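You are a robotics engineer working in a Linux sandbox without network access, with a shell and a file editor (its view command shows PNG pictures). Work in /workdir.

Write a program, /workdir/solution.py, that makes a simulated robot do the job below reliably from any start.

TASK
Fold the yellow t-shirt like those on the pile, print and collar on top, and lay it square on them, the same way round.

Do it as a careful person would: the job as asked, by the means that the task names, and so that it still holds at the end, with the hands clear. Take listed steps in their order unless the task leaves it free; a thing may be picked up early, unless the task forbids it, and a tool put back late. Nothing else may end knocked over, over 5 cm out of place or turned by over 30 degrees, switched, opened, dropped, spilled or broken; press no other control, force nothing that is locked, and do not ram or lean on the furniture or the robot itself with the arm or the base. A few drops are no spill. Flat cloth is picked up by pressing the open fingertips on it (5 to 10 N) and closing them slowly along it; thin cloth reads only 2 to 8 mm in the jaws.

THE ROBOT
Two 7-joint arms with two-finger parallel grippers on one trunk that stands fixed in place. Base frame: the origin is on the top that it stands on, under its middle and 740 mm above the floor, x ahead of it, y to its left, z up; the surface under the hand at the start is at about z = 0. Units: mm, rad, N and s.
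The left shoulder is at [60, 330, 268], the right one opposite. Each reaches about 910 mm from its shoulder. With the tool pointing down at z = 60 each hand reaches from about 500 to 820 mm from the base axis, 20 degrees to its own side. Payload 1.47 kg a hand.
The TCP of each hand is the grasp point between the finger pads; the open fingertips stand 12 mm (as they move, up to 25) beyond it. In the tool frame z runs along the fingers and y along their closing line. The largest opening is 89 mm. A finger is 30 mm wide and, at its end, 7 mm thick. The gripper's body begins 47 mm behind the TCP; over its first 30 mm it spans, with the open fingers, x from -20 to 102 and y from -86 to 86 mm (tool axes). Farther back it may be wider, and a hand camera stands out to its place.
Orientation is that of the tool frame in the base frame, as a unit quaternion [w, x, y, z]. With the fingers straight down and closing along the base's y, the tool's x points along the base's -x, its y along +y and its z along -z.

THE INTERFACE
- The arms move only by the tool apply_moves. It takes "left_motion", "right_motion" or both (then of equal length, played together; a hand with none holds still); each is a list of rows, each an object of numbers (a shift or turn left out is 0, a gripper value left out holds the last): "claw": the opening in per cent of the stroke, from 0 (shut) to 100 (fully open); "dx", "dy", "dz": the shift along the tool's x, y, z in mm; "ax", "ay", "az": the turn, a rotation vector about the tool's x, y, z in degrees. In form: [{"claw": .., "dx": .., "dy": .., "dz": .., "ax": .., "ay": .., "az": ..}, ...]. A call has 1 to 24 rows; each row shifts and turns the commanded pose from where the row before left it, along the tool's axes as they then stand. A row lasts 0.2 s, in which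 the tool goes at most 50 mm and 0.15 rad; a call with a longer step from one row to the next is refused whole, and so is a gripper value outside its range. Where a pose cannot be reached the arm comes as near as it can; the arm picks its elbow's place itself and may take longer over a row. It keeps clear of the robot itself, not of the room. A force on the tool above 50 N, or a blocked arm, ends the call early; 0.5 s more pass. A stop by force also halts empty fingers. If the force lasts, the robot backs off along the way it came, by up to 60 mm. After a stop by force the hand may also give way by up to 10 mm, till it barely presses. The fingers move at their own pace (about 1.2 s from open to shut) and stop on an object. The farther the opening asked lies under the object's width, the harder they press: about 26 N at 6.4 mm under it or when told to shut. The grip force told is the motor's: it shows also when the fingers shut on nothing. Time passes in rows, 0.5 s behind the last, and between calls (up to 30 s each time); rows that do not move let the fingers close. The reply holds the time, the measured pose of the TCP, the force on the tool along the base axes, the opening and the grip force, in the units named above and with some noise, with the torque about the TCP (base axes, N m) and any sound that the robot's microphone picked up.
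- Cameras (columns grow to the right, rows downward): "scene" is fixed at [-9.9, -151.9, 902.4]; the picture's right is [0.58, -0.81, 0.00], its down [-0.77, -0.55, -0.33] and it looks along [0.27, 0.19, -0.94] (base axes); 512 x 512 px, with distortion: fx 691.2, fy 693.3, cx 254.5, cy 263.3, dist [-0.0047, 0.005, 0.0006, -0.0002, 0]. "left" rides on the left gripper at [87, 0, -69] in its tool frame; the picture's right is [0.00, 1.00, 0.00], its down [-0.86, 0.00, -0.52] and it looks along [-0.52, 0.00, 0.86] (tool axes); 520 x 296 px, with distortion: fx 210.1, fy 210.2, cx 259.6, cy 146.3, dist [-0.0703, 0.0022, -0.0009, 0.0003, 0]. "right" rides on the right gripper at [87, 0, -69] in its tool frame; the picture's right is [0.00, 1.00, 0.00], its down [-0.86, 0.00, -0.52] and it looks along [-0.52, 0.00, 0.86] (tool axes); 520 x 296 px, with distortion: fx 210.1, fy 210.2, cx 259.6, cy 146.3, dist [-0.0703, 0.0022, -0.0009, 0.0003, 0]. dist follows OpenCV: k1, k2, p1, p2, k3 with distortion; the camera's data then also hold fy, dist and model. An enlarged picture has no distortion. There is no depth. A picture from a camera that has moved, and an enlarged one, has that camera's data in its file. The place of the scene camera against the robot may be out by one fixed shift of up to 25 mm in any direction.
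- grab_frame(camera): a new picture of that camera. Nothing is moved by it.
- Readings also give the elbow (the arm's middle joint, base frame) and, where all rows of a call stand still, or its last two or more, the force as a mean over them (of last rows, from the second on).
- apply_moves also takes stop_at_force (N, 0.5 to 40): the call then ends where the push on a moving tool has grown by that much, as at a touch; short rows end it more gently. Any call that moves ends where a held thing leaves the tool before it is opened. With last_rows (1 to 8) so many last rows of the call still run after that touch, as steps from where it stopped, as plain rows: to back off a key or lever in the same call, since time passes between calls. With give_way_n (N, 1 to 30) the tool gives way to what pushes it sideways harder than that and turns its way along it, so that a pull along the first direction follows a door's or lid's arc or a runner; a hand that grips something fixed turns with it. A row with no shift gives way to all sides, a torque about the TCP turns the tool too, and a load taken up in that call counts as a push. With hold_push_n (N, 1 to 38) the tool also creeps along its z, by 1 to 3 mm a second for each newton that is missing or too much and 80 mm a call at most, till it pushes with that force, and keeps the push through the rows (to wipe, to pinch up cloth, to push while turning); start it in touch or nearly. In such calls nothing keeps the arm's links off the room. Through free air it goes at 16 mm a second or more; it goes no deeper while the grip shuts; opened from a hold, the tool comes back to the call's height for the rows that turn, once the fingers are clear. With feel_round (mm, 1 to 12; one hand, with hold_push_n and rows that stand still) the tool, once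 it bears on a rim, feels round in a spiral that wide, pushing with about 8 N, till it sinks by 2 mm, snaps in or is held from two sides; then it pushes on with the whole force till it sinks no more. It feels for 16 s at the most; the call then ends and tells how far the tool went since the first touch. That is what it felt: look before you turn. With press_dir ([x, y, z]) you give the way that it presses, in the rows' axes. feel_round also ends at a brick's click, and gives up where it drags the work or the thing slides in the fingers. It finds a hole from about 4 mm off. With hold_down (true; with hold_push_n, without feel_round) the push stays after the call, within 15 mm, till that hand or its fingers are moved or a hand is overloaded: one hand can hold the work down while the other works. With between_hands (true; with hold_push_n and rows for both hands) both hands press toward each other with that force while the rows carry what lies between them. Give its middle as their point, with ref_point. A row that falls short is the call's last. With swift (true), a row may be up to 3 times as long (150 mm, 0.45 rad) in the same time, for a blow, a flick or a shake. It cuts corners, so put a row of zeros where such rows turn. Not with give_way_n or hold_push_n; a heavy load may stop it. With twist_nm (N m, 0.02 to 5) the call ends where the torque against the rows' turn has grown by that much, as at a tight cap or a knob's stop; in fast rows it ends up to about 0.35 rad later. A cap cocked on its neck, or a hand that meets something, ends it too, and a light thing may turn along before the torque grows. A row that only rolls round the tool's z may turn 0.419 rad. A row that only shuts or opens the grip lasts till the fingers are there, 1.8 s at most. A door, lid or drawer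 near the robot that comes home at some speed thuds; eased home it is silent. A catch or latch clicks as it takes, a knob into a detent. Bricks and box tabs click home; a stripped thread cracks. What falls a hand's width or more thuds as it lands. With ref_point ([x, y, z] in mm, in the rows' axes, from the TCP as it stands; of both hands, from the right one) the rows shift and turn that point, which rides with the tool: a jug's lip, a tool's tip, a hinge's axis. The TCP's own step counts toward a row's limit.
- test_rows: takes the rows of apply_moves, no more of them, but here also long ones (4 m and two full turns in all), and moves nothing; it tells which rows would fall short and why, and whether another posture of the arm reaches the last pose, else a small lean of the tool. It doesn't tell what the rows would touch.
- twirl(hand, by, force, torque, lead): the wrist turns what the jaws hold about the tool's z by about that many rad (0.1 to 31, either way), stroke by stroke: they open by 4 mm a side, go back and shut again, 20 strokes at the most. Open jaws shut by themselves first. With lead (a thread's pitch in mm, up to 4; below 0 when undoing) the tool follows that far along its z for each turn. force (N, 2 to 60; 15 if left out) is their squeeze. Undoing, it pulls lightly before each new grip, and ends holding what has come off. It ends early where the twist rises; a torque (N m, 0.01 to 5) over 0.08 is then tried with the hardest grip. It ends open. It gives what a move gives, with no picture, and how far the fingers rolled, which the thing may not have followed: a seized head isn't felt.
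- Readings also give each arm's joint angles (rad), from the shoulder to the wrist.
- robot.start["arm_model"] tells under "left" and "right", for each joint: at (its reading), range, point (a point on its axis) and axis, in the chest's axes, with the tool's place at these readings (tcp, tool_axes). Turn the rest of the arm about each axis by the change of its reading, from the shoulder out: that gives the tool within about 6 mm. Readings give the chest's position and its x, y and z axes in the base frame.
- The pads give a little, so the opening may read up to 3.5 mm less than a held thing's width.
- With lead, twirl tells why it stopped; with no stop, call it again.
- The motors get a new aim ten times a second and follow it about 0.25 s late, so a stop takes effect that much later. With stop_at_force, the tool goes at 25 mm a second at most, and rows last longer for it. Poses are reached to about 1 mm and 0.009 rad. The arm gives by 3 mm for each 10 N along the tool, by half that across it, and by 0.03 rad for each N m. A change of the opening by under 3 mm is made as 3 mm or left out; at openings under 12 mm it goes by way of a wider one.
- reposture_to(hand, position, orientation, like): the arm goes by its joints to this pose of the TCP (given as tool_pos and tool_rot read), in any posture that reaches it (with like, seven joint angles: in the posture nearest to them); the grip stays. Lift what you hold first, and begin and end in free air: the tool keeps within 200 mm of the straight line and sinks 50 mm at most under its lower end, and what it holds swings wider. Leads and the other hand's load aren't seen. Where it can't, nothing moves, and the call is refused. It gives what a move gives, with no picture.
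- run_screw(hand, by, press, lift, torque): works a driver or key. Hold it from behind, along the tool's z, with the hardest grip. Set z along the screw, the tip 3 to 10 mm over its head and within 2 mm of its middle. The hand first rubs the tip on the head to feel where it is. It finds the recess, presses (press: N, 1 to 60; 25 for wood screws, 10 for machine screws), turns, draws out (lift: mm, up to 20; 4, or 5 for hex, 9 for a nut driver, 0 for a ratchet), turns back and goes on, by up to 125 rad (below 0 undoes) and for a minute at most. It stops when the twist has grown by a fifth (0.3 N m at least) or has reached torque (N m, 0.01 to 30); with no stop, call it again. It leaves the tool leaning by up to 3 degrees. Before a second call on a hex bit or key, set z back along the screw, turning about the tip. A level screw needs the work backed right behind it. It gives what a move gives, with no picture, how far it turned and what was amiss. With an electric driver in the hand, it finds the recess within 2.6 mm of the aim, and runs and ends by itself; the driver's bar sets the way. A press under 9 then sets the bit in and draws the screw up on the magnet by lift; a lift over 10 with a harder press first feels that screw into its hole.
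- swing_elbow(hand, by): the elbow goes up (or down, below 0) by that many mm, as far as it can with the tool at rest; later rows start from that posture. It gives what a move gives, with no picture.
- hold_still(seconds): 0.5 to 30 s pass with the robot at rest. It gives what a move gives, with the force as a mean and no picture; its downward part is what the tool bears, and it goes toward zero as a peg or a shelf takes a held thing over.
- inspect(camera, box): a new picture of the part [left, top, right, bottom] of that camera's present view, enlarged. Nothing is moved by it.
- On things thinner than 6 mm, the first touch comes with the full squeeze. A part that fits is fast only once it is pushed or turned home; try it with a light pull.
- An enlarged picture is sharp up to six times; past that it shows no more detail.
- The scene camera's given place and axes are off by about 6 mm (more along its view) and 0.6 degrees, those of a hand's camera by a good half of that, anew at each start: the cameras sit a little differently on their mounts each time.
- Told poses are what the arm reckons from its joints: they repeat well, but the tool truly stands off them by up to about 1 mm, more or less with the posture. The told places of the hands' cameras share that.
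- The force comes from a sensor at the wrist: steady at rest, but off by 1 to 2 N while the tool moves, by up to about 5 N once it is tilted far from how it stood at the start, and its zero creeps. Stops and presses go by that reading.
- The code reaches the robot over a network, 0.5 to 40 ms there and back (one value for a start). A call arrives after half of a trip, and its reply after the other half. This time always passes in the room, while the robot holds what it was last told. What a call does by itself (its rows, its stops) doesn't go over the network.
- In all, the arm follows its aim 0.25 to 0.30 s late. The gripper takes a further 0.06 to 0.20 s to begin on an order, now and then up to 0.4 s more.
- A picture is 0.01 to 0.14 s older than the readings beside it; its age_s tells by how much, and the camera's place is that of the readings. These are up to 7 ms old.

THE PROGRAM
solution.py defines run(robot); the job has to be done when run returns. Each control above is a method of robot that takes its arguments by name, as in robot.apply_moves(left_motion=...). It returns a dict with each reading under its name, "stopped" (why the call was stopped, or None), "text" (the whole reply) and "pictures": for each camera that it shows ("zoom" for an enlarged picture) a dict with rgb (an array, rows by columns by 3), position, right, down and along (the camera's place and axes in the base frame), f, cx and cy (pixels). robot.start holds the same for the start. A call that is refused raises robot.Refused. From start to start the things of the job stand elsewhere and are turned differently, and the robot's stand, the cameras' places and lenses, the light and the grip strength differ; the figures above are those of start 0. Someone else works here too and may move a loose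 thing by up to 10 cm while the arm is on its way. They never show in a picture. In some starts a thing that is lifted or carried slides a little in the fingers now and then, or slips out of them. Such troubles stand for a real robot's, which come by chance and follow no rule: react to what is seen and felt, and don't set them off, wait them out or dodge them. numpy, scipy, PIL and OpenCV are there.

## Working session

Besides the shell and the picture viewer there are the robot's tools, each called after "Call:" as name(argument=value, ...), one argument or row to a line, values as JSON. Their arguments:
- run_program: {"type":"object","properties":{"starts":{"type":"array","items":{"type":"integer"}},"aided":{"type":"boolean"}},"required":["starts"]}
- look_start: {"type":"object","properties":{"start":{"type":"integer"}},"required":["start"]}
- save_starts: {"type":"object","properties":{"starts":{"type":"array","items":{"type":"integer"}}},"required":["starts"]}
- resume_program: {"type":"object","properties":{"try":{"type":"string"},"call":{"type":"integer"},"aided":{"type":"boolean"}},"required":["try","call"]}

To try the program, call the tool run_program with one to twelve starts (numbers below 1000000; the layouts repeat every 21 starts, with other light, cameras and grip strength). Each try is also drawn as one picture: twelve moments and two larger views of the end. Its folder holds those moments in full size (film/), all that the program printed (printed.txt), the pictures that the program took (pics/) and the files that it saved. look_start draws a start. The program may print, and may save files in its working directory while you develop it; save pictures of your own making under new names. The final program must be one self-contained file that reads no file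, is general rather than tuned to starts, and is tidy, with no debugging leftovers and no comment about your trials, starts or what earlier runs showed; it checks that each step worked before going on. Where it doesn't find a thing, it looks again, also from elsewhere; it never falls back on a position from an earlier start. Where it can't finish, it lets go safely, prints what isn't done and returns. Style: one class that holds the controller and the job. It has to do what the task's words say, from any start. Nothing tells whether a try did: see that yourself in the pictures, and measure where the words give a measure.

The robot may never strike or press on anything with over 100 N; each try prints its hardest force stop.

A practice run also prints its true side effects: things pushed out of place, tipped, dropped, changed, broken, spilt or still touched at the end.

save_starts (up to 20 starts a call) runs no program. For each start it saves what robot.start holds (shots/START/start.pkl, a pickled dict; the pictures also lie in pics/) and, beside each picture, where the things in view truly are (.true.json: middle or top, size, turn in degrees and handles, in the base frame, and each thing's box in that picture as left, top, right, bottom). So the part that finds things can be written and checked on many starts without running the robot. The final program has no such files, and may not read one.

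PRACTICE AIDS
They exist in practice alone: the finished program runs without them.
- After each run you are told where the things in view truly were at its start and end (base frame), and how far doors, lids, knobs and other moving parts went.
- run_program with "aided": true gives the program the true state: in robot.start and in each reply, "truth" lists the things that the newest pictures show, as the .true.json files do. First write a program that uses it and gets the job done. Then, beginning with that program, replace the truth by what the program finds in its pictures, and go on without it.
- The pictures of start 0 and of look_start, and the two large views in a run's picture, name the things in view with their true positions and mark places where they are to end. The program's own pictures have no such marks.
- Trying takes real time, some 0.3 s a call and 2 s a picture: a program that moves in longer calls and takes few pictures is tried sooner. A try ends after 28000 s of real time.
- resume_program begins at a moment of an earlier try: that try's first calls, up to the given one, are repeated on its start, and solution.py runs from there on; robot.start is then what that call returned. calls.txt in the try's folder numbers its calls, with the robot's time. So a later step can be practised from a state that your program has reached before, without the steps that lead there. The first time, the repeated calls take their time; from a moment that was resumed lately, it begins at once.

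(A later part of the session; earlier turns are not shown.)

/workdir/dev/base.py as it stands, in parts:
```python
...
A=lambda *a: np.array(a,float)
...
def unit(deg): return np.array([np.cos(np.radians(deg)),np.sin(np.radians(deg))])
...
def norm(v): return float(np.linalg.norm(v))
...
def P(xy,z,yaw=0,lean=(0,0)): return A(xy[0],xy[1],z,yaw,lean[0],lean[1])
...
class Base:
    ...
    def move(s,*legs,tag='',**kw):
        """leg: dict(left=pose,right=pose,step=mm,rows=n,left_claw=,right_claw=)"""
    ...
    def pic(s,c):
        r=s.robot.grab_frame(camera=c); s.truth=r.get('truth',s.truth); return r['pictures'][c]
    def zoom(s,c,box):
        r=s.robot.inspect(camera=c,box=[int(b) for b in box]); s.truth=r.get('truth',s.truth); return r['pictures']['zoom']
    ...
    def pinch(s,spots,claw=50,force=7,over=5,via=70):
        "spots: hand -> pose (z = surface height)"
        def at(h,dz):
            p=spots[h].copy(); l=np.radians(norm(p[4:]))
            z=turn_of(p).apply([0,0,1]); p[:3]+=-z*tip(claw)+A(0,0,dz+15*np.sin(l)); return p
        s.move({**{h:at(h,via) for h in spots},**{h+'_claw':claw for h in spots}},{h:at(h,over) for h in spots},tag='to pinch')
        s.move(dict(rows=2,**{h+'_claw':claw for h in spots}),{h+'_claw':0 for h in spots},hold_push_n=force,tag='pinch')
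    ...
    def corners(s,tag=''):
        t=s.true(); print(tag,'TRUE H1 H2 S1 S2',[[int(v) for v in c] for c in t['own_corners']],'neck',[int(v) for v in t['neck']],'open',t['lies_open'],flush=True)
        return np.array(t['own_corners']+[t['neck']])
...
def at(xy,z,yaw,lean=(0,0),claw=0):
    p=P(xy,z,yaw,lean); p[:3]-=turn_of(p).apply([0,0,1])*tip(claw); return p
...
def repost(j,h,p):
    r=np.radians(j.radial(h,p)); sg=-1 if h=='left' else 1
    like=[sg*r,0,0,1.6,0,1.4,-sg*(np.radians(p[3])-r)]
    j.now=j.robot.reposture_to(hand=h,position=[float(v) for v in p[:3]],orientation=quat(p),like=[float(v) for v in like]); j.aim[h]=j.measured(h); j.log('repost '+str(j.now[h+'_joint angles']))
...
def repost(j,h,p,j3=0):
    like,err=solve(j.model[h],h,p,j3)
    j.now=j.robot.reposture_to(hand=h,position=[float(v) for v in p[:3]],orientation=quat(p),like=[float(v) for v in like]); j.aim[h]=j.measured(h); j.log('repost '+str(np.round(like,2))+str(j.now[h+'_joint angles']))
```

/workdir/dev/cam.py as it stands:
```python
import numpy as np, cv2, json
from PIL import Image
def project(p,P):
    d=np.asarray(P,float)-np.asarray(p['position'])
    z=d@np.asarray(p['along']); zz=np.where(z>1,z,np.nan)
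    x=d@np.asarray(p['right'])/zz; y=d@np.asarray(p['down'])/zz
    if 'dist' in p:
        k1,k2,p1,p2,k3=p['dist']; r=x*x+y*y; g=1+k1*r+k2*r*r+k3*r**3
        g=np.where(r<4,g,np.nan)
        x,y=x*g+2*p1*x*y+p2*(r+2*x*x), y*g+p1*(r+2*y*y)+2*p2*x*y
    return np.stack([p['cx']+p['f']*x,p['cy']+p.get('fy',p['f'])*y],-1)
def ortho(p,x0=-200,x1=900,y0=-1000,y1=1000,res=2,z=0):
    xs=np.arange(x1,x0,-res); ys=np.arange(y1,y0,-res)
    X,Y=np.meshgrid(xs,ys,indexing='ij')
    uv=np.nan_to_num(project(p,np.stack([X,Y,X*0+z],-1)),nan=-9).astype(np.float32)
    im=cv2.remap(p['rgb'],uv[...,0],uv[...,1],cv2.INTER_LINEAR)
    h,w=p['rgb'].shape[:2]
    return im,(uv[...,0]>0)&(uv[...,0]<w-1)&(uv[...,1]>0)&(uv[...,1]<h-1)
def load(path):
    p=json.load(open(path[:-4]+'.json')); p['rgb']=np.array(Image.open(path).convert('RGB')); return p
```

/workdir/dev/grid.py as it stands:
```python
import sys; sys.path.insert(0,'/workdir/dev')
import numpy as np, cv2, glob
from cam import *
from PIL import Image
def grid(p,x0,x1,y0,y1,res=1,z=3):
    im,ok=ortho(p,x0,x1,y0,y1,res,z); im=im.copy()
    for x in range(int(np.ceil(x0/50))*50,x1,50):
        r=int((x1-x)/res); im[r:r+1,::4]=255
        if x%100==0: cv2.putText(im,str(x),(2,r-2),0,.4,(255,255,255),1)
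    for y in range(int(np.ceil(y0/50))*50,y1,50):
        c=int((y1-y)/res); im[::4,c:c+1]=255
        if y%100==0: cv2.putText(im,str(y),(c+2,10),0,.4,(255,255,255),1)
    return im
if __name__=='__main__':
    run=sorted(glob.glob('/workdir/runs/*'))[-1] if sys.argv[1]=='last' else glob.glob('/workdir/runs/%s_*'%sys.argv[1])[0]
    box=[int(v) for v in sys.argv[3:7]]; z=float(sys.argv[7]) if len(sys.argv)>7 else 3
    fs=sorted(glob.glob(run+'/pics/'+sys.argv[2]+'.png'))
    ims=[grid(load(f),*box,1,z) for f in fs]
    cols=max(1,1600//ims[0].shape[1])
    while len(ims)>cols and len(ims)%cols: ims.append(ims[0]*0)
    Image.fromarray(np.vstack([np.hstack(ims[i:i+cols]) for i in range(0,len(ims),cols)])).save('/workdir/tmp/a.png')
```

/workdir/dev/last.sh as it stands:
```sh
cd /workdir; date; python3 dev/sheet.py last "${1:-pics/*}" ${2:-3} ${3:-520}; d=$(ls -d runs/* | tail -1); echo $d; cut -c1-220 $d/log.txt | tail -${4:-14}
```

View /workdir/tmp/b.png

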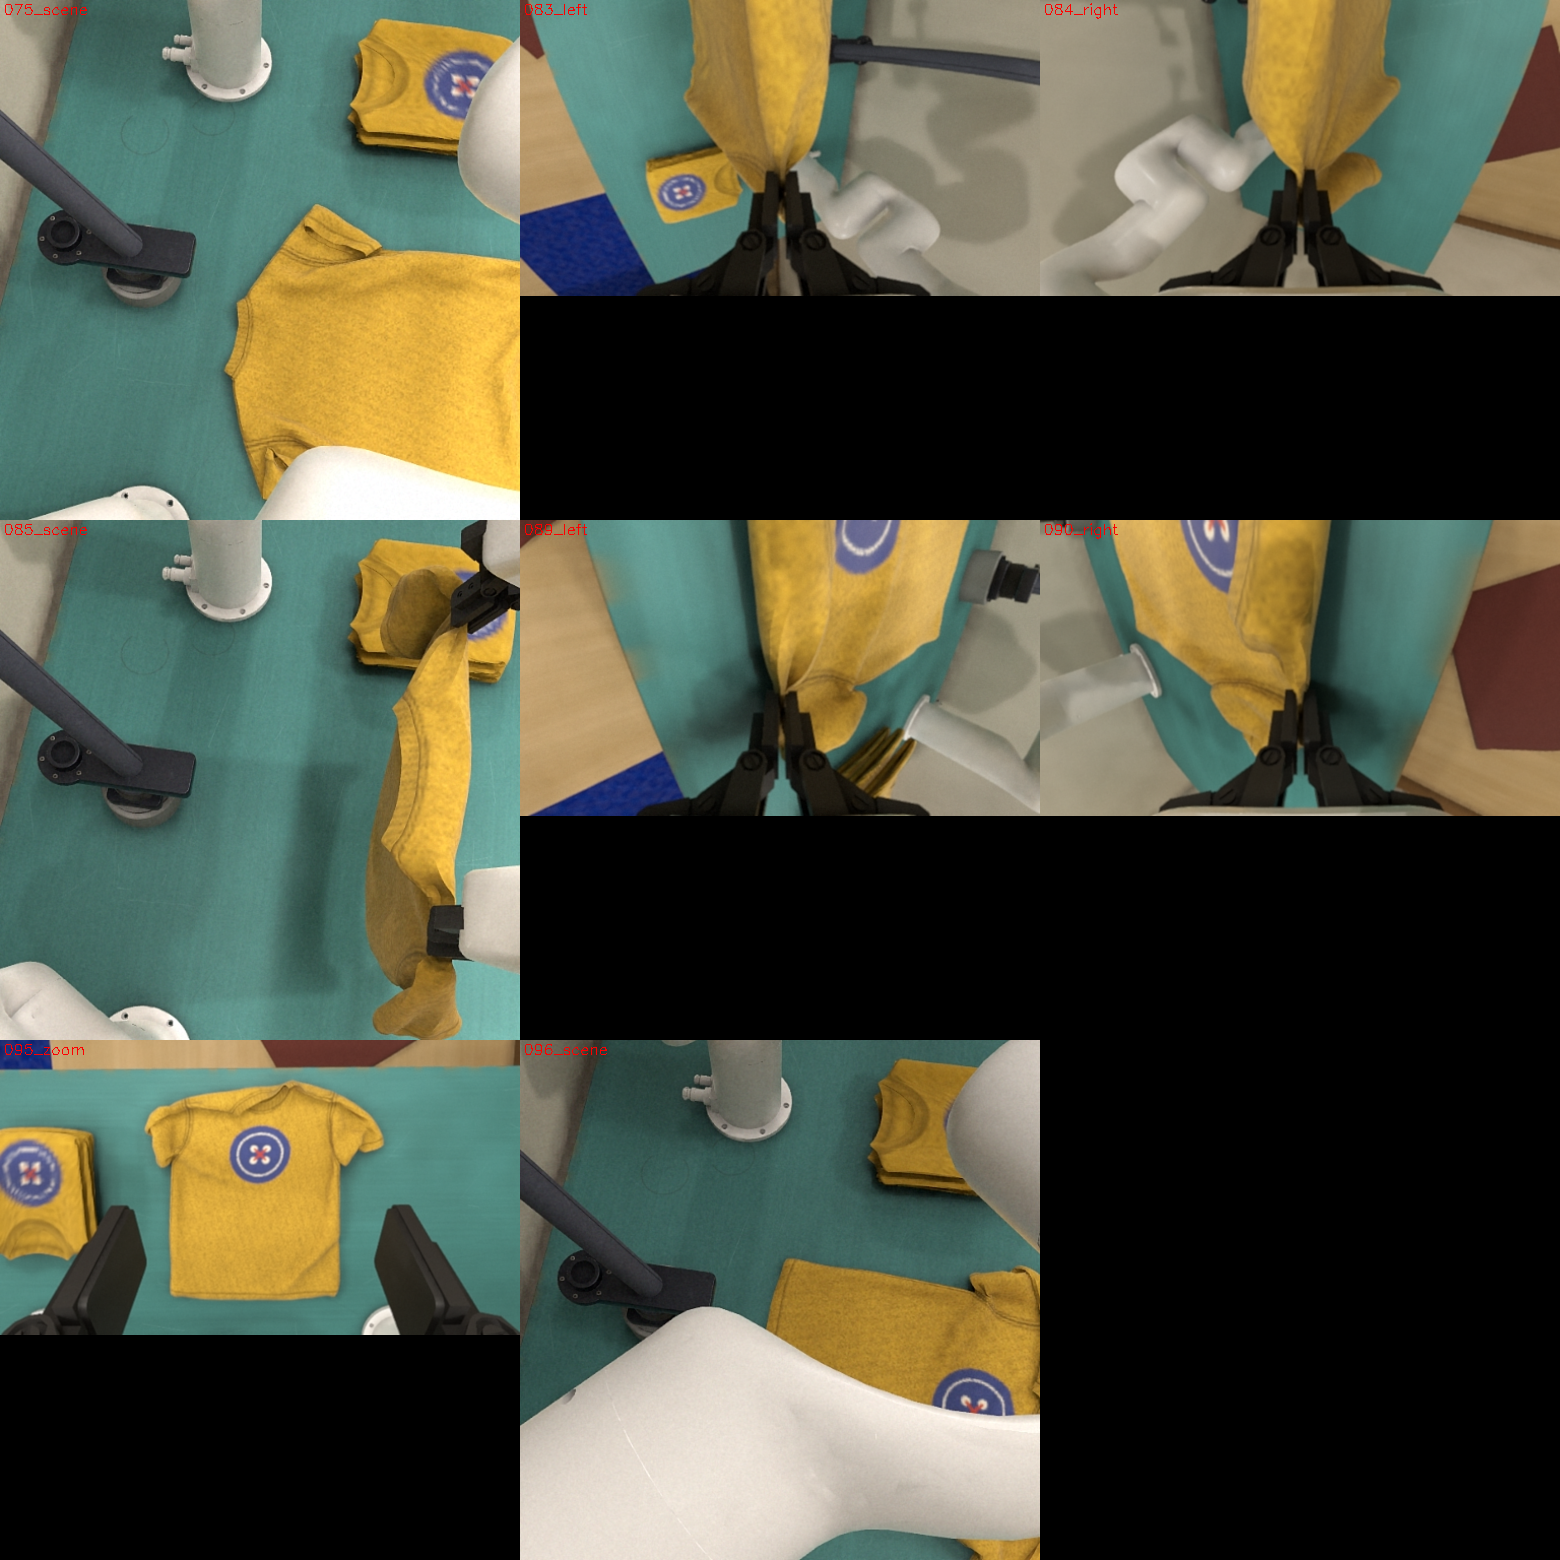

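View /workdir/tmp/a.png

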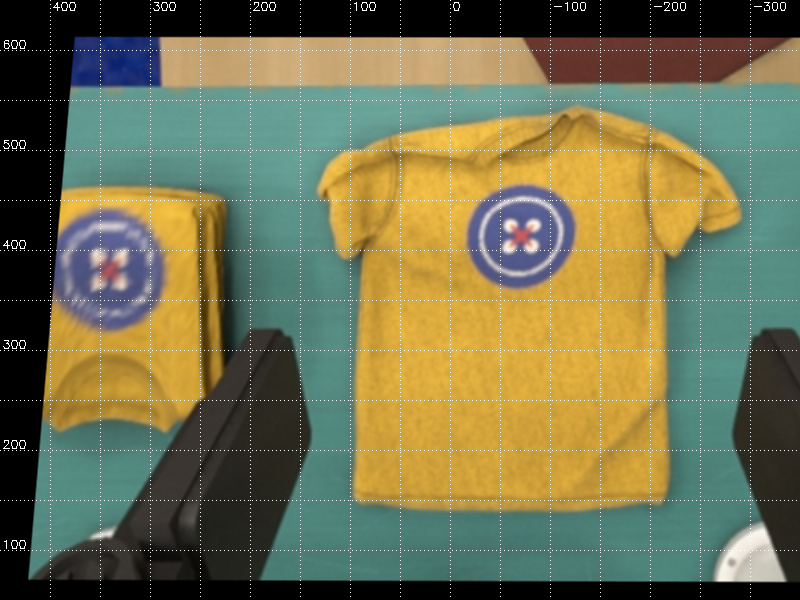

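```bash
cd /workdir; cat > solution.py <<'E'
import sys; sys.path.insert(0,'/workdir/dev')
from base import *
def look(j,h,x=440,y=-70):
    repost(j,h,P((x,y),490,0,(25,0))); j.move({h+'_claw':100}); j.zoom(h,[140,80,380,260])
def run(robot):
    j=Base(robot)
    R=-10*unit(52)
    repost(j,'right',P((175,-185),100,52,R*1.5),-.3)
    repost(j,'left',P((175,70),100,-52,(0,0)),-.3)
    j.pinch(dict(left=P((167,76),0,-52,(0,0)),right=P((165,-192),0,52,R)),claw=45,via=60,over=8)
    def both(x,z,l,y=-58,w=135,st=40,a=52): return dict(left=at((x,y+w),z,-a,(l,-3)),right=at((x,y-w),z,a,(l,3)),step=st)
    j.move(both(200,100,-15),both(340,330,-15),both(480,440,0),both(540,420,10),tag='lift'); j.pic('left'); j.corners()
    j.move(both(520,380,10),both(330,230,-5),both(200,90,-10),both(150,18,-12,st=25),tag='lay'); j.pic('left'); j.pic('right')
    j.move(dict(left_claw=40,right_claw=40,rows=3),both(150,60,-15),both(250,200,-15),dict(left=P((400,300),300,0)),tag='let go')
    look(j,'right'); j.corners()
E
```

```text
(no output)
```

Call:
resume_program(
  try="019_start4",
  call=70,
  aided=true,
)

```text
start 4: the program ran to its end; ended at 136 s after 13 calls; force stops 0; side effects: none; picture: runs/020_start4/film.png
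truly, at the start (base frame, mm): yellow t-shirt middle [306.0, -7.0, 26.0], its own corners (two of the hem, then the upper outer ends) [[288.0, -4.0, 1.0], [331.0, -55.0, 1.0], [358.0, -87.0, 5.0], [229.0, 54.0, 1.0]], the middle of its top edge [326.0, -121.0, 1.0], 24% lying open; folded yellow t-shirt middle [351.0, 310.0, 52.0], turned 89.0 degrees; folded yellow t-shirt middle [344.0, 305.0, 31.0], turned 90.0 degrees; folded yellow t-shirt middle [351.0, 314.0, 10.0], turned 88.0 degrees
truly, at the end (base frame, mm): yellow t-shirt middle [341.0, -65.0, 5.0], its own corners (two of the hem, then the upper outer ends) [[127.0, 107.0, 6.0], [114.0, -206.0, 11.0], [441.0, -207.0, 1.0], [419.0, 95.0, 1.0]], the middle of its top edge [539.0, -70.0, 3.0], 89% lying open; folded yellow t-shirt middle [351.0, 310.0, 52.0], turned 89.0 degrees; folded yellow t-shirt middle [344.0, 305.0, 31.0], turned 90.0 degrees; folded yellow t-shirt middle [351.0, 314.0, 10.0], turned 88.0 degrees
GUARD to pinch right -1.1657307464960311 0.049117380684207124
GUARD pinch right 30.18871271679534 0.04880396167317658
 TRUE H1 H2 S1 S2 [[524, 100, 419], [514, -204, 416], [548, -194, 94], [559, 104, 107]] neck [594, -54, 26] open 0.23
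GUARD lay right -28.758025736371252 -0.052348411340555234
GUARD let go right 62.77903680830727 0.004012636932561708
 TRUE H1 H2 S1 S2 [[127, 107, 6], [114, -206, 11], [441, -207, 1], [419, 95, 1]] neck [539, -70, 3] open 0.89
```

```bash
cd /workdir; bash dev/last.sh 'pics/*' 3 520 30; tail -1 $(ls -d runs/* | tail -1)/calls.txt;  cp tmp/a.png tmp/b.png; python3 dev/grid.py last '*zoom' 50 650 -350 450
```

```text
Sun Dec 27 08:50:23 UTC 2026
runs/020_start4
[3s t=112.3] repost [ 1.17 -0.64 -0.3   2.94 -0.19  1.09  0.15][1.127, -0.637, -0.251, 2.948, -0.161, 1.082, 0.131] l:[400, 301, 297, 0, 0, 0] F[-0.2, 0.2, 0.3] o35.7 e-1 r:[174, -185, 100, 52, -9, -12] F[-0.5, 0.2, 0.5]
[5s t=113.9] repost [ 1.42 -0.44 -0.3   2.86 -0.19  0.72  0.39][1.379, -0.44, -0.25, 2.857, -0.166, 0.716, 0.372] l:[175, 70, 100, -52, 0, 0] F[-0.1, -0.1, 0.1] o35.7 e58 r:[174, -185, 100, 52, -9, -12] F[-0.4, -0.1, 0.2
[9s t=115.1] to pinch l:[167, 76, 31, -52, -1, 0] F[-0.2, 0.7, 0.2] o39.6 e73 r:[167, -189, 35, 52, -7, -8] F[0.0, -0.5, 0.1] o40.5 e31
[25s t=117.1] pinch l:[168, 73, 27, -52, 0, -1] F[-0.3, -1.1, 6.5] o3.6 e74 r:[168, -187, 29, 52, -6, -8] F[-0.4, 1.6, 6.7] o2.4 e36
[60s t=121.2] lift l:[534, 75, 442, -52, 10, -2] F[0.1, -0.8, -0.4] o3.6 e127 r:[536, -193, 441, 52, 10, 2] F[-0.3, 0.7, -0.3] o2.4 e103
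[94s t=125.3] lay l:[153, 81, 39, -52, -12, -3] F[0.0, -1.2, -0.2] o3.6 e88 r:[154, -197, 40, 52, -12, 3] F[-0.1, 1.2, 0.0] o2.4 e68
[116s t=130.1] let go l:[399, 299, 300, 0, 0, 0] F[0.0, 0.2, -0.6] o35.7 e4 r:[255, -195, 221, 52, -15, 3] F[-0.2, -0.2, 0.2] o35.1 e107
[119s t=132.7] repost [ 0.75 -0.25  0.    1.68 -0.3   1.39  0.75][0.717, -0.25, 0.023, 1.679, -0.288, 1.388, 0.745] l:[399, 299, 300, 0, 0, 1] F[0.0, 0.2, -0.6] o35.7 e4 r:[440, -70, 490, 0, 25, 0] F[-0.1, 0.0, 0.1] o35.
[123s t=135.7]  l:[399, 298, 300, 0, 0, 1] F[0.1, 0.1, -0.6] o35.7 e4 r:[440, -70, 490, 0, 25, 0] F[-0.2, -0.2, 0.0] o88.8 e43
83 135.7 s inspect
```

View /workdir/tmp/a.png

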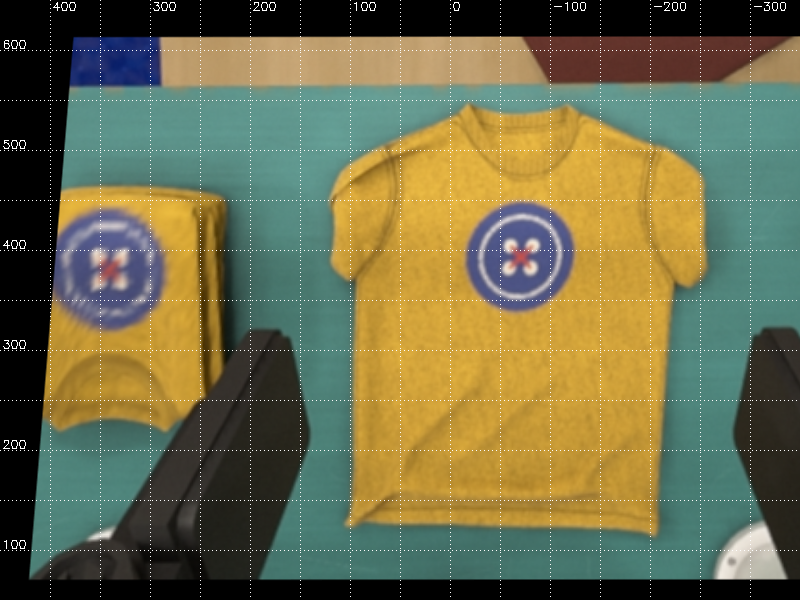

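```bash
cd /workdir; cat > solution.py <<'E'
import sys; sys.path.insert(0,'/workdir/dev')
from base import *
from cam import ortho
def look(j,h,x=440,y=-70):
    repost(j,h,P((x,y),490,0,(25,0))); j.move({h+'_claw':100}); return j.zoom(h,[140,80,380,260])
def fold(j,h,a,b,yaw,claw,lean=30,zb=18):
    a=A(*a); b=A(*b); d=b-a; L=norm(d); u=d/L
    repost(j,h,P(a,120,yaw))
    j.pinch({h:P(a,0,yaw)},claw=claw,via=50,over=8)
    j.move({h:at(a+d*.15,L*.3,yaw,-u*lean*.2),'step':30},{h:at(a+d*.5,L*.45+5,yaw,-u*lean*.6),'step':30},{h:at(a+d*.85,L*.2+zb*.6,yaw,-u*lean),'step':30},{h:at(b,zb,yaw,-u*lean),'step':20},tag='fold')
    j.move({h+'_claw':35,'rows':3},{h:at(b+u*10,zb+35,yaw,-u*lean)},{h:at(b,150,yaw,(0,0))},tag='let go')
def run(robot):
    j=Base(robot)
    j.move(dict(right=P((440,-330),400,0,(20,0))))
    fold(j,'left',(405,100),(412,-50),-90,40)
    j.move(dict(left=P((400,300),300,-45)))
    fold(j,'right',(400,-234),(407,-82),90,40)
    p=look(j,'right'); j.corners()
    im,ok=ortho(p,50,600,-300,160,1,8); im=im.astype(float)
    m=(im[...,0]>1.8*im[...,2])&(im[...,0]>im[...,1])&(im[...,1]>1.6*im[...,2])&(im[...,0]>90)
    m[:35]=0; m=ndi.binary_fill_holes(m); r,c=np.nonzero(ndi.distance_transform_edt(m)>13); pts=np.c_[600-r,160-c]
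    a=pts[np.argmax(pts@[1,1.3])]; b=pts[np.argmax(pts@[1,-1.3])]; print('shoulders',a,b)
E
```

```text
(no output)
```

Call:
resume_program(
  try="020_start4",
  call=83,
  aided=true,
)

```text
start 4: the program ran to its end; ended at 167 s after 15 calls; force stops 0; side effects: none; picture: runs/021_start4/film.png
truly, at the start (base frame, mm): yellow t-shirt middle [306.0, -7.0, 26.0], its own corners (two of the hem, then the upper outer ends) [[288.0, -4.0, 1.0], [331.0, -55.0, 1.0], [358.0, -87.0, 5.0], [229.0, 54.0, 1.0]], the middle of its top edge [326.0, -121.0, 1.0], 24% lying open; folded yellow t-shirt middle [351.0, 310.0, 52.0], turned 89.0 degrees; folded yellow t-shirt middle [344.0, 305.0, 31.0], turned 90.0 degrees; folded yellow t-shirt middle [351.0, 314.0, 10.0], turned 88.0 degrees
truly, at the end (base frame, mm): yellow t-shirt middle [350.0, -63.0, 11.0], its own corners (two of the hem, then the upper outer ends) [[171.0, 91.0, 5.0], [161.0, -179.0, 16.0], [394.0, -104.0, 12.0], [389.0, -19.0, 25.0]], the middle of its top edge [539.0, -75.0, 2.0], 50% lying open; folded yellow t-shirt middle [351.0, 310.0, 52.0], turned 89.0 degrees; folded yellow t-shirt middle [344.0, 305.0, 31.0], turned 90.0 degrees; folded yellow t-shirt middle [351.0, 314.0, 10.0], turned 88.0 degrees
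 TRUE H1 H2 S1 S2 [[171, 91, 5], [161, -179, 16], [394, -104, 12], [389, -19, 25]] neck [539, -75, 2] open 0.5
shoulders [519  -7] [ 523 -117]
```

```bash
cd /workdir; bash dev/last.sh 'pics/*' 3 520 30; tail -1 $(ls -d runs/* | tail -1)/calls.txt;  cp tmp/a.png tmp/b.png; python3 dev/grid.py last '*zoom' 50 650 -350 450 8
```

```text
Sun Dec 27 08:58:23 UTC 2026
runs/021_start4
[2s t=137.5]  l:[399, 299, 300, 0, 0, 1] F[-0.1, 0.5, -0.5] o35.7 e4 r:[440, -330, 400, 0, 20, 0] F[-0.2, -0.5, 0.1] o88.8 e-48
[5s t=139.9] repost [ 0.59 -0.02  0.    2.4  -0.    0.76 -0.98][0.656, -0.016, -0.068, 2.398, 0.0, 0.764, -0.983] l:[405, 100, 119, -90, 0, 0] F[0.1, 0.3, 0.0] o35.7 e100 r:[440, -330, 400, 0, 20, 0] F[-0.1, 0.0, 0.1] o8
[10s t=140.9] to pinch l:[406, 100, 33, -90, 0, 0] F[0.1, 0.6, 0.0] o35.7 e148 r:[440, -330, 400, 0, 20, 0] F[-0.2, 0.1, 0.0] o88.8 e-48
[37s t=143.1] pinch l:[408, 99, 30, -90, 1, 0] F[0.4, 1.2, 6.7] o5.1 e151 r:[440, -330, 400, 0, 20, 0] F[-0.1, 0.2, 0.2] o88.8 e-48
[95s t=145.7] fold l:[410, -61, 36, -90, -2, 30] F[-0.3, 1.5, 4.2] o4.5 e200 r:[440, -330, 400, 0, 20, 0] F[-0.1, 0.0, 0.1] o88.8 e-48
[131s t=149.3] let go l:[410, -48, 170, -90, 0, 0] F[0.2, 0.3, 0.0] o31.5 e141 r:[440, -330, 400, 0, 20, 0] F[-0.2, 0.0, 0.2] o88.8 e-48
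[135s t=151.5]  l:[399, 301, 296, -45, 0, 0] F[-0.1, -0.2, 0.0] o31.5 e-19 r:[440, -330, 400, 0, 20, 0] F[0.0, 0.1, 0.0] o88.8 e-48
[138s t=154.0] repost [ 0.28 -0.22  0.    2.61  0.    0.75 -1.3 ][0.286, -0.218, -0.01, 2.615, -0.005, 0.744, -1.292] l:[400, 301, 296, -45, 0, 0] F[0.0, 0.3, 0.2] o31.5 e-18 r:[400, -234, 120, 90, 0, 0] F[-0.3, 0.1, 0.1
[149s t=155.6] to pinch l:[400, 301, 296, -45, 0, 0] F[-0.2, 0.2, 0.1] o31.5 e-18 r:[399, -234, 33, 90, 0, 0] F[-0.3, 0.0, 0.2] o36.0 e121
[170s t=157.6] pinch l:[400, 301, 296, -45, 0, 0] F[-0.1, 0.2, 0.2] o31.5 e-18 r:[402, -233, 29, 90, 0, 0] F[-0.6, 1.1, 8.2] o6.0 e127
[199s t=160.2] fold l:[400, 301, 296, -45, 0, 0] F[0.0, 0.3, 0.2] o31.5 e-18 r:[406, -70, 36, 90, -2, -30] F[-0.7, -1.0, 2.6] o6.0 e202
[229s t=162.9] let go l:[400, 301, 296, -45, 0, 0] F[-0.1, 0.3, -0.2] o31.5 e-18 r:[406, -83, 171, 90, 0, 0] F[-0.5, -0.2, -0.3] o30.9 e83
[233s t=165.6] repost [ 0.75 -0.25  0.    1.68 -0.3   1.39  0.75][0.674, -0.253, 0.059, 1.682, -0.279, 1.382, 0.742] l:[400, 301, 296, -45, 0, 0] F[0.0, 0.4, -0.2] o31.5 e-18 r:[440, -70, 490, 0, 25, 0] F[-0.4, -0.1, -0.
[235s t=167.4]  l:[400, 301, 296, -45, 0, 0] F[0.0, 0.6, -0.2] o31.5 e-18 r:[440, -70, 490, 0, 25, 0] F[-0.4, -0.1, -0.1] o88.8 e41
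98 167.4 s inspect
```

View /workdir/tmp/a.png

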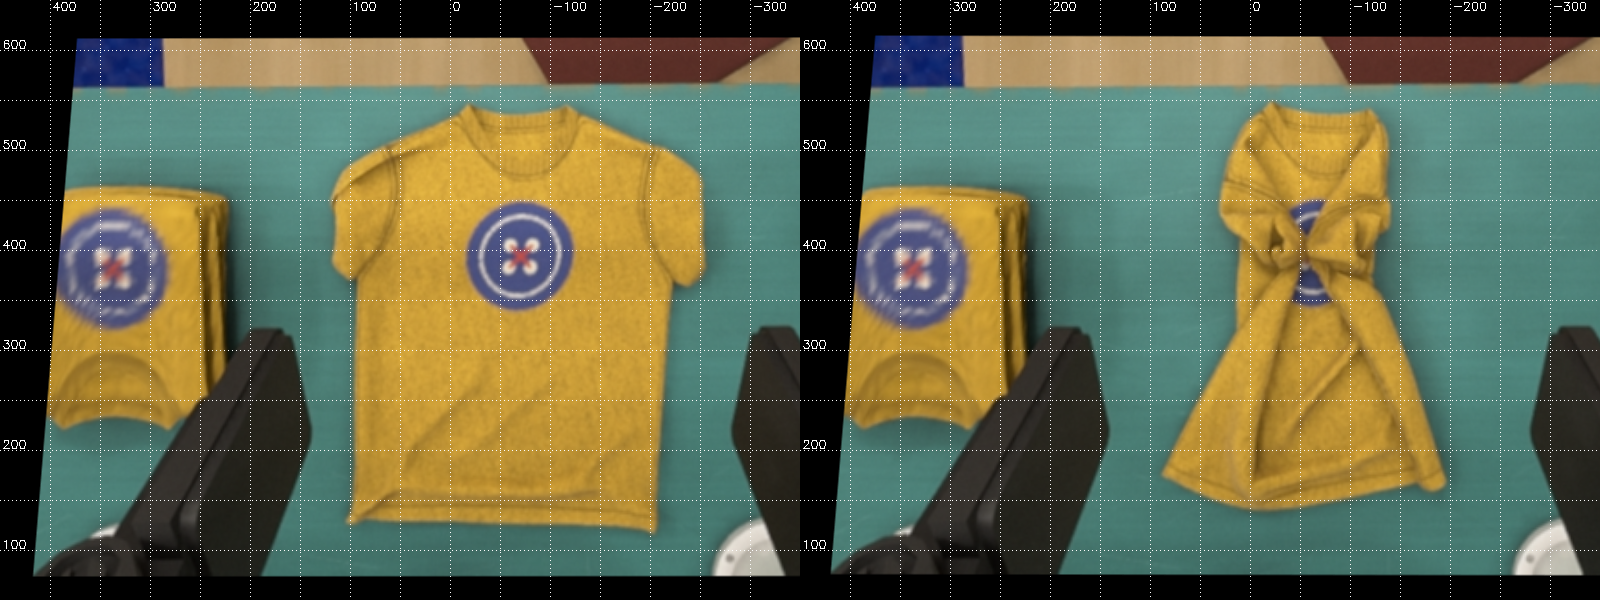

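```bash
cd /workdir; cat > solution.py <<'E'
import sys; sys.path.insert(0,'/workdir/dev')
from base import *
def look(j,h,x=440,y=-70):
    repost(j,h,P((x,y),490,0,(25,0))); j.move({h+'_claw':100}); return j.zoom(h,[140,80,380,260])
def fold(j,jobs,claw=40,lean=20,zb=24):
    for h,(a,b) in jobs.items(): repost(j,h,P(a,110,0))
    j.pinch({h:P(a,0,0) for h,(a,b) in jobs.items()},claw=claw,via=50,over=9)
    def leg(t,hh,dz,l,e=0,**k):
        o={}
        for h,(a,b) in jobs.items():
            a=A(*a); d=A(*b)-a; L=norm(d); u=d/L
            o[h]=at(a+d*t+u*e,L*hh+dz,0,-u*lean*l)
        return dict(o,step=25,**k)
    j.move(leg(.12,.28,5,.2),leg(.5,.48,8,.6),leg(.87,.22,zb*.6,1),leg(1,0,zb,1),tag='fold')
    j.move(dict(left_claw=35,right_claw=35,rows=3),leg(1,0,zb+35,1,8),leg(1,0,120,0),tag='let go')
def run(robot):
    j=Base(robot)
    fold(j,dict(right=((458,100),(458,-42)),left=((143,84),(143,-13))))
    j.pic('scene')
    fold(j,dict(right=((462,-237),(462,-89)),left=((136,-187),(136,-96))))
    repost(j,'left',P((400,300),300,0))
    p=look(j,'right'); j.corners()
E
```

```text
(no output)
```

Call:
resume_program(
  try="020_start4",
  call=83,
  aided=true,
)

```text
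start 4: the program ran to its end; ended at 169 s after 17 calls; force stops 0; side effects: none; picture: runs/022_start4/film.png
truly, at the start (base frame, mm): yellow t-shirt middle [306.0, -7.0, 26.0], its own corners (two of the hem, then the upper outer ends) [[288.0, -4.0, 1.0], [331.0, -55.0, 1.0], [358.0, -87.0, 5.0], [229.0, 54.0, 1.0]], the middle of its top edge [326.0, -121.0, 1.0], 24% lying open; folded yellow t-shirt middle [351.0, 310.0, 52.0], turned 89.0 degrees; folded yellow t-shirt middle [344.0, 305.0, 31.0], turned 90.0 degrees; folded yellow t-shirt middle [351.0, 314.0, 10.0], turned 88.0 degrees
truly, at the end (base frame, mm): yellow t-shirt middle [340.0, -70.0, 9.0], its own corners (two of the hem, then the upper outer ends) [[121.0, -23.0, 20.0], [120.0, -80.0, 20.0], [453.0, -120.0, 9.0], [406.0, -46.0, 28.0]], the middle of its top edge [539.0, -75.0, 3.0], 47% lying open; folded yellow t-shirt middle [351.0, 310.0, 52.0], turned 89.0 degrees; folded yellow t-shirt middle [344.0, 305.0, 31.0], turned 90.0 degrees; folded yellow t-shirt middle [351.0, 314.0, 10.0], turned 88.0 degrees
 TRUE H1 H2 S1 S2 [[121, -23, 20], [120, -80, 20], [453, -120, 9], [406, -46, 28]] neck [539, -75, 3] open 0.47
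```

```bash
cd /workdir; bash dev/last.sh 'pics/*' 3 520 30; tail -1 $(ls -d runs/* | tail -1)/calls.txt;  cp tmp/a.png tmp/b.png; python3 dev/grid.py last '*zoom' 50 650 -350 450 8
```

```text
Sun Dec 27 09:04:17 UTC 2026
runs/022_start4
[2s t=137.3] repost [0.82 0.51 0.   1.7  0.   0.93 0.82][0.82, 0.511, 0.003, 1.696, -0.002, 0.935, 0.827] l:[399, 299, 300, 0, 0, 1] F[0.0, 0.3, -0.5] o35.7 e4 r:[458, 100, 110, 0, 0, 0] F[-0.2, -0.1, -0.7] o88.8 e189
[4s t=139.0] repost [ 1.24 -0.57  0.    2.92 -0.    0.79  1.25][1.229, -0.567, 0.019, 2.922, 0.014, 0.791, 1.234] l:[143, 84, 109, 0, 0, 0] F[0.1, 0.2, 0.0] o35.7 e21 r:[458, 100, 110, 0, 0, 0] F[-0.2, 0.0, 0.1] o88.8 e1
[18s t=140.5] to pinch l:[143, 83, 35, 0, 0, 0] F[0.0, 0.3, 0.0] o35.7 e50 r:[459, 100, 34, 0, 0, 0] F[-0.3, -0.2, -0.1] o36.0 e207
[107s t=146.5] pinch l:[144, 81, 27, 0, 0, 0] F[-1.0, -0.1, 7.3] o3.6 e54 r:[460, 101, 27, 0, 0, 0] F[-0.5, -2.1, 7.7] o6.0 e210
[146s t=149.1] fold l:[143, -19, 44, 0, 0, 20] F[-0.3, 0.1, 0.1] o3.3 e92 r:[456, -52, 42, 0, 0, 20] F[-0.3, 0.0, 0.2] o5.1 e185
[175s t=152.1] let go l:[143, -10, 141, 0, 0, 0] F[-0.1, 0.3, 0.0] o31.2 e42 r:[456, -43, 140, 0, 0, 0] F[-0.1, 0.1, -0.2] o31.2 e145
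[178s t=153.3] repost [ 0.23 -0.    0.    2.42  0.    0.73  0.23][0.288, -0.005, -0.061, 2.421, 0.0, 0.726, 0.229] l:[143, -11, 141, 0, 0, 0] F[0.1, 0.3, -0.3] o31.2 e42 r:[462, -237, 109, 0, 0, 0] F[-0.6, 0.3, 0.1] o31.
[180s t=154.8] repost [ 1.42  0.32  0.    1.99 -0.    0.83  1.42][1.393, 0.319, 0.035, 1.99, -0.016, 0.836, 1.436] l:[136, -187, 110, 0, 0, 0] F[0.0, 0.5, -0.4] o31.2 e83 r:[462, -237, 110, 0, 0, 0] F[-0.2, 0.1, 0.0] o31
[184s t=155.8] to pinch l:[136, -188, 34, 0, 0, 0] F[0.3, 0.0, 0.1] o35.1 e90 r:[463, -237, 34, 0, 0, 0] F[-0.1, 0.4, 0.0] o35.1 e164
[202s t=157.8] pinch l:[136, -189, 27, 0, 0, 0] F[-0.3, 2.6, 8.6] o3.6 e91 r:[463, -237, 28, 0, 0, 0] F[-1.9, -0.1, 6.6] o3.9 e168
[225s t=160.3] fold l:[136, -86, 43, 0, 0, -20] F[0.3, 0.0, 0.0] o3.6 e83 r:[461, -80, 43, 0, 0, -20] F[-0.3, 0.1, 0.2] o3.6 e199
[246s t=163.2] let go l:[136, -94, 140, 0, 0, 0] F[0.4, -0.1, -0.2] o31.5 e68 r:[461, -88, 141, 0, 0, 0] F[-0.4, -0.3, -0.2] o30.9 e132
[249s t=165.5] repost [ 0.09 -0.47  0.    2.28 -0.    1.33  0.09][0.087, -0.471, 0.0, 2.281, 0.0, 1.33, 0.091] l:[400, 300, 300, 0, 0, 0] F[0.2, 0.3, 0.2] o31.5 e-26 r:[461, -88, 141, 0, 0, 0] F[-0.3, 0.0, 0.0] o30.9 e13
[251s t=167.1] repost [ 0.75 -0.25  0.    1.68 -0.3   1.39  0.75][0.723, -0.25, 0.019, 1.677, -0.291, 1.391, 0.744] l:[400, 300, 300, 0, 0, 0] F[0.1, 0.4, 0.3] o31.5 e-26 r:[440, -70, 490, 0, 25, 0] F[-0.1, -0.2, -0.4] o
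[252s t=168.6]  l:[400, 300, 300, 0, 0, 0] F[0.2, 0.3, 0.3] o31.5 e-26 r:[440, -70, 490, 0, 25, 0] F[-0.4, -0.1, 0.0] o88.8 e43
100 168.7 s inspect
```

View /workdir/tmp/a.png

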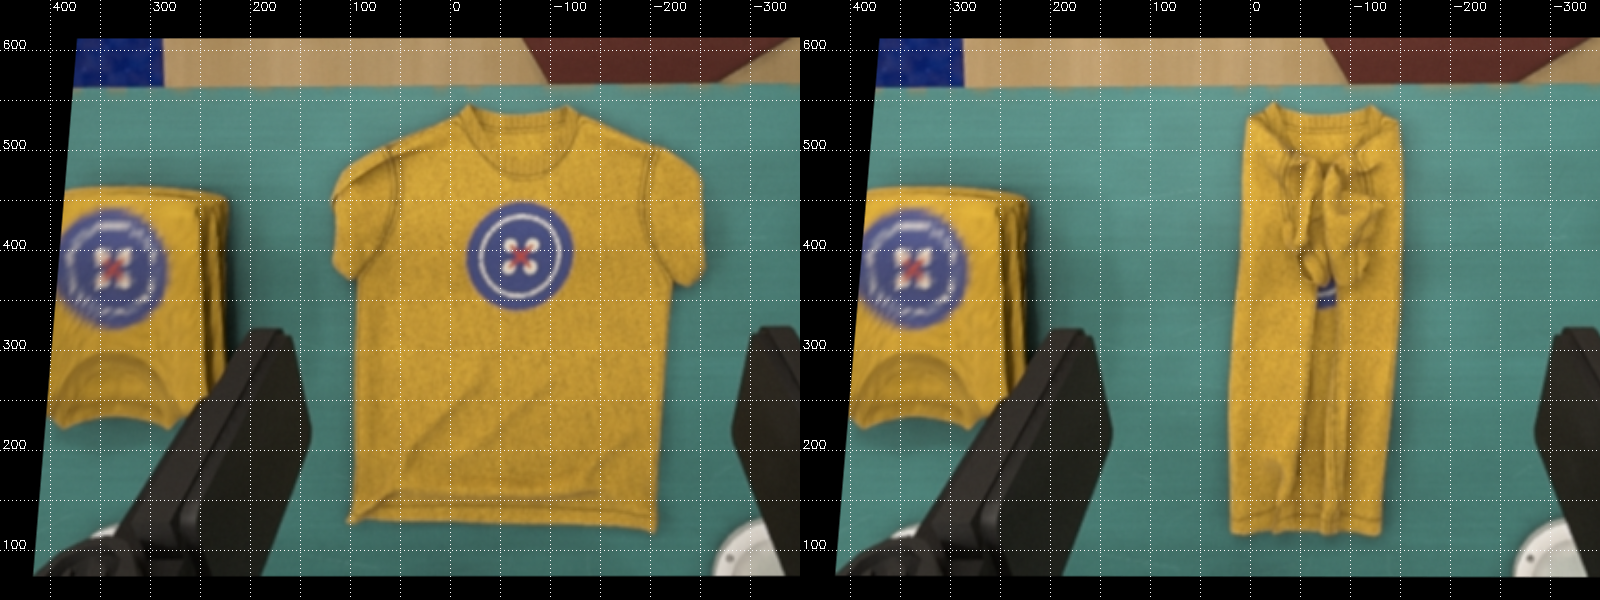

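```bash
cd /workdir; cat > solution.py <<'E'
import sys; sys.path.insert(0,'/workdir/dev')
from base import *
def look(j,h,x=440,y=-70):
    repost(j,h,P((x,y),490,0,(25,0))); j.move({h+'_claw':100}); return j.zoom(h,[140,80,380,260])
def run(robot):
    j=Base(robot)
    repost(j,'right',P((518,-150),110,-70,(0,10)))
    repost(j,'left',P((518,0),110,70,(0,-10)))
    j.pinch(dict(left=P((516,-10),0,75,(-3,-10)),right=P((516,-138),0,-75,(-3,10))),claw=45,via=50,over=9)
    def both(x,z,l,y=-74,w=66,st=35): return dict(left=at((x,y+w),z,75,(l,-10)),right=at((x,y-w),z,-75,(l,10)),step=st)
    j.move(both(495,80,-5),both(380,300,-10),both(260,440,-20),tag='lift'); j.pic('left'); j.pic('right'); j.pic('scene'); j.corners('hang')
    j.move(both(250,400,-20),both(430,235,-10),tag='v1'); j.pic('left'); j.pic('right'); j.pic('scene'); j.corners('v1')
    j.move(both(540,110,-10),tag='v3'); j.pic('left'); j.pic('right'); j.pic('scene'); j.corners('v3')
    j.move(both(400,330,-10),both(240,440,-20),tag='lift'); j.pic('scene'); j.corners('hang')
    j.move(both(230,400,-20,st=20),both(330,360,-15,st=45),both(440,235,-10,st=45),tag='v2'); j.pic('left'); j.pic('right'); j.pic('scene'); j.corners('v2')
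    j.move(both(340,185,-5),both(250,100,0),both(212,25,0,st=25),tag='fold')
    j.move(dict(left_claw=40,right_claw=40,rows=3),both(205,60,0),both(250,160,0,w=110),tag='let go')
    repost(j,'left',P((400,300),300,0))
    look(j,'right'); j.pic('scene'); j.corners()
E
```

```text
(no output)
```

Call:
resume_program(
  try="022_start4",
  call=100,
  aided=true,
)

```text
start 4: the program crashed; ended at 196 s after 23 calls; force stops 0; side effects: kid tee is still touched; picture: runs/023_start4/film.png
truly, at the start (base frame, mm): yellow t-shirt middle [306.0, -7.0, 26.0], its own corners (two of the hem, then the upper outer ends) [[288.0, -4.0, 1.0], [331.0, -55.0, 1.0], [358.0, -87.0, 5.0], [229.0, 54.0, 1.0]], the middle of its top edge [326.0, -121.0, 1.0], 24% lying open; folded yellow t-shirt middle [351.0, 310.0, 52.0], turned 89.0 degrees; folded yellow t-shirt middle [344.0, 305.0, 31.0], turned 90.0 degrees; folded yellow t-shirt middle [351.0, 314.0, 10.0], turned 88.0 degrees
truly, at the end (base frame, mm): yellow t-shirt middle [283.0, -66.0, 14.0], its own corners (two of the hem, then the upper outer ends) [[215.0, -51.0, 6.0], [220.0, -64.0, 6.0], [233.0, -153.0, 1.0], [251.0, -22.0, 8.0]], the middle of its top edge [228.0, -77.0, 28.0], 22% lying open; folded yellow t-shirt middle [344.0, 305.0, 31.0], turned 90.0 degrees; folded yellow t-shirt middle [351.0, 310.0, 52.0], turned 89.0 degrees; folded yellow t-shirt middle [351.0, 314.0, 10.0], turned 88.0 degrees
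hang TRUE H1 H2 S1 S2 [[180, -58, 67], [207, -65, 57], [249, -162, 339], [191, -27, 343]] neck [276, -78, 426] open 0.11
v1 TRUE H1 H2 S1 S2 [[205, -48, 10], [220, -76, 11], [416, -161, 131], [354, -22, 139]] neck [446, -78, 224] open 0.26
v3 TRUE H1 H2 S1 S2 [[207, -44, 13], [221, -75, 11], [495, -166, 12], [445, -29, 35]] neck [556, -77, 99] open 0.38
hang TRUE H1 H2 S1 S2 [[173, -49, 61], [202, -58, 54], [240, -162, 338], [175, -17, 342]] neck [256, -78, 425] open 0.09
v2 TRUE H1 H2 S1 S2 [[216, -50, 18], [220, -63, 14], [437, -164, 129], [369, -17, 136]] neck [456, -78, 223] open 0.27
GUARD fold right -76.9957627137014 0.026924966433325537
GUARD let go right -125.18329537600266 0.017057132277018106
Traceback (most recent call last):
  File "solution.py", line 17, in run
    j.move(dict(left_claw=40,right_claw=40,rows=3),both(205,60,0),both(250,160,0,w=110),tag='let go')
    ~~~~~~^^^^^^^^^^^^^^^^^^^^^^^^^^^^^^^^^^^^^^^^^^^^^^^^^^^^^^^^^^^^^^^^^^^^^^^^^^^^^^^^^^^^^^^^^^^
  File "/workdir/dev/base.py", line 66, in move
    if worst<-90: raise RuntimeError('elbow')
                  ^^^^^^^^^^^^^^^^^^^^^^^^^^^
RuntimeError: elbow
```

```bash
cd /workdir; bash dev/last.sh 'pics/*' 4 400 30; tail -1 $(ls -d runs/* | tail -1)/calls.txt
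```

```text
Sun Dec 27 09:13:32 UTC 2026
runs/023_start4
[1s t=170.2] repost [0.32 0.2  0.   2.17 0.25 0.73 1.36][0.347, 0.202, -0.026, 2.175, 0.255, 0.728, 1.358] l:[400, 300, 300, 0, 0, 0] F[0.1, 0.3, 0.3] o31.5 e-26 r:[518, -150, 110, -70, 0, 10] F[-0.6, -0.3, -0.3] o88.8 e
[3s t=172.7] repost [0.58 0.39 0.   1.92 0.21 0.75 1.65][0.574, 0.387, 0.009, 1.918, 0.204, 0.749, 1.66] l:[518, 0, 110, 70, 0, -10] F[0.3, 0.4, 0.0] o31.5 e193 r:[518, -150, 110, -70, 0, 10] F[-0.6, -0.2, -0.1] o88.8 e1
[10s t=174.3] to pinch l:[517, -6, 35, 75, -3, -10] F[0.0, 0.2, 0.1] o40.5 e228 r:[518, -142, 36, -75, -3, 10] F[-0.6, -0.1, 0.0] o39.9 e211
[25s t=176.3] pinch l:[517, -9, 28, 75, -3, -10] F[-0.2, 0.6, 6.3] o3.9 e231 r:[519, -139, 28, -75, -3, 10] F[-1.0, -0.9, 7.2] o3.6 e216
[56s t=180.3] lift l:[268, -3, 458, 75, -20, -10] F[-0.2, -0.6, -0.6] o3.6 e64 r:[267, -145, 459, -75, -20, 10] F[-0.5, 0.4, -0.6] o3.3 e-5
[87s t=183.5] v1 l:[434, -3, 253, 75, -10, -10] F[0.1, -0.9, -0.1] o3.6 e131 r:[433, -145, 256, -75, -10, 10] F[-0.6, 0.9, -0.3] o3.3 e78
[107s t=185.3] v3 l:[544, -2, 128, 75, -10, -10] F[0.3, -0.6, 0.1] o3.6 e230 r:[543, -145, 131, -75, -10, 10] F[-0.5, 1.2, -0.5] o3.3 e204
[154s t=189.7] lift l:[248, -4, 458, 75, -20, -10] F[0.0, -0.7, -0.4] o3.6 e53 r:[247, -144, 459, -75, -20, 10] F[-0.3, 0.7, -0.2] o3.3 e-19
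[177s t=192.4] v2 l:[443, -3, 254, 75, -10, -10] F[0.1, -0.8, -0.3] o3.6 e139 r:[444, -146, 255, -75, -10, 10] F[0.1, 1.3, -0.3] o3.3 e88
[212s t=195.8] fold l:[210, -3, 45, 75, 0, -10] F[0.1, -0.4, 1.5] o3.6 e77 r:[211, -146, 46, -75, 0, 10] F[-0.5, 0.9, 1.0] o3.3 e-11
123 195.8 s apply_moves
```

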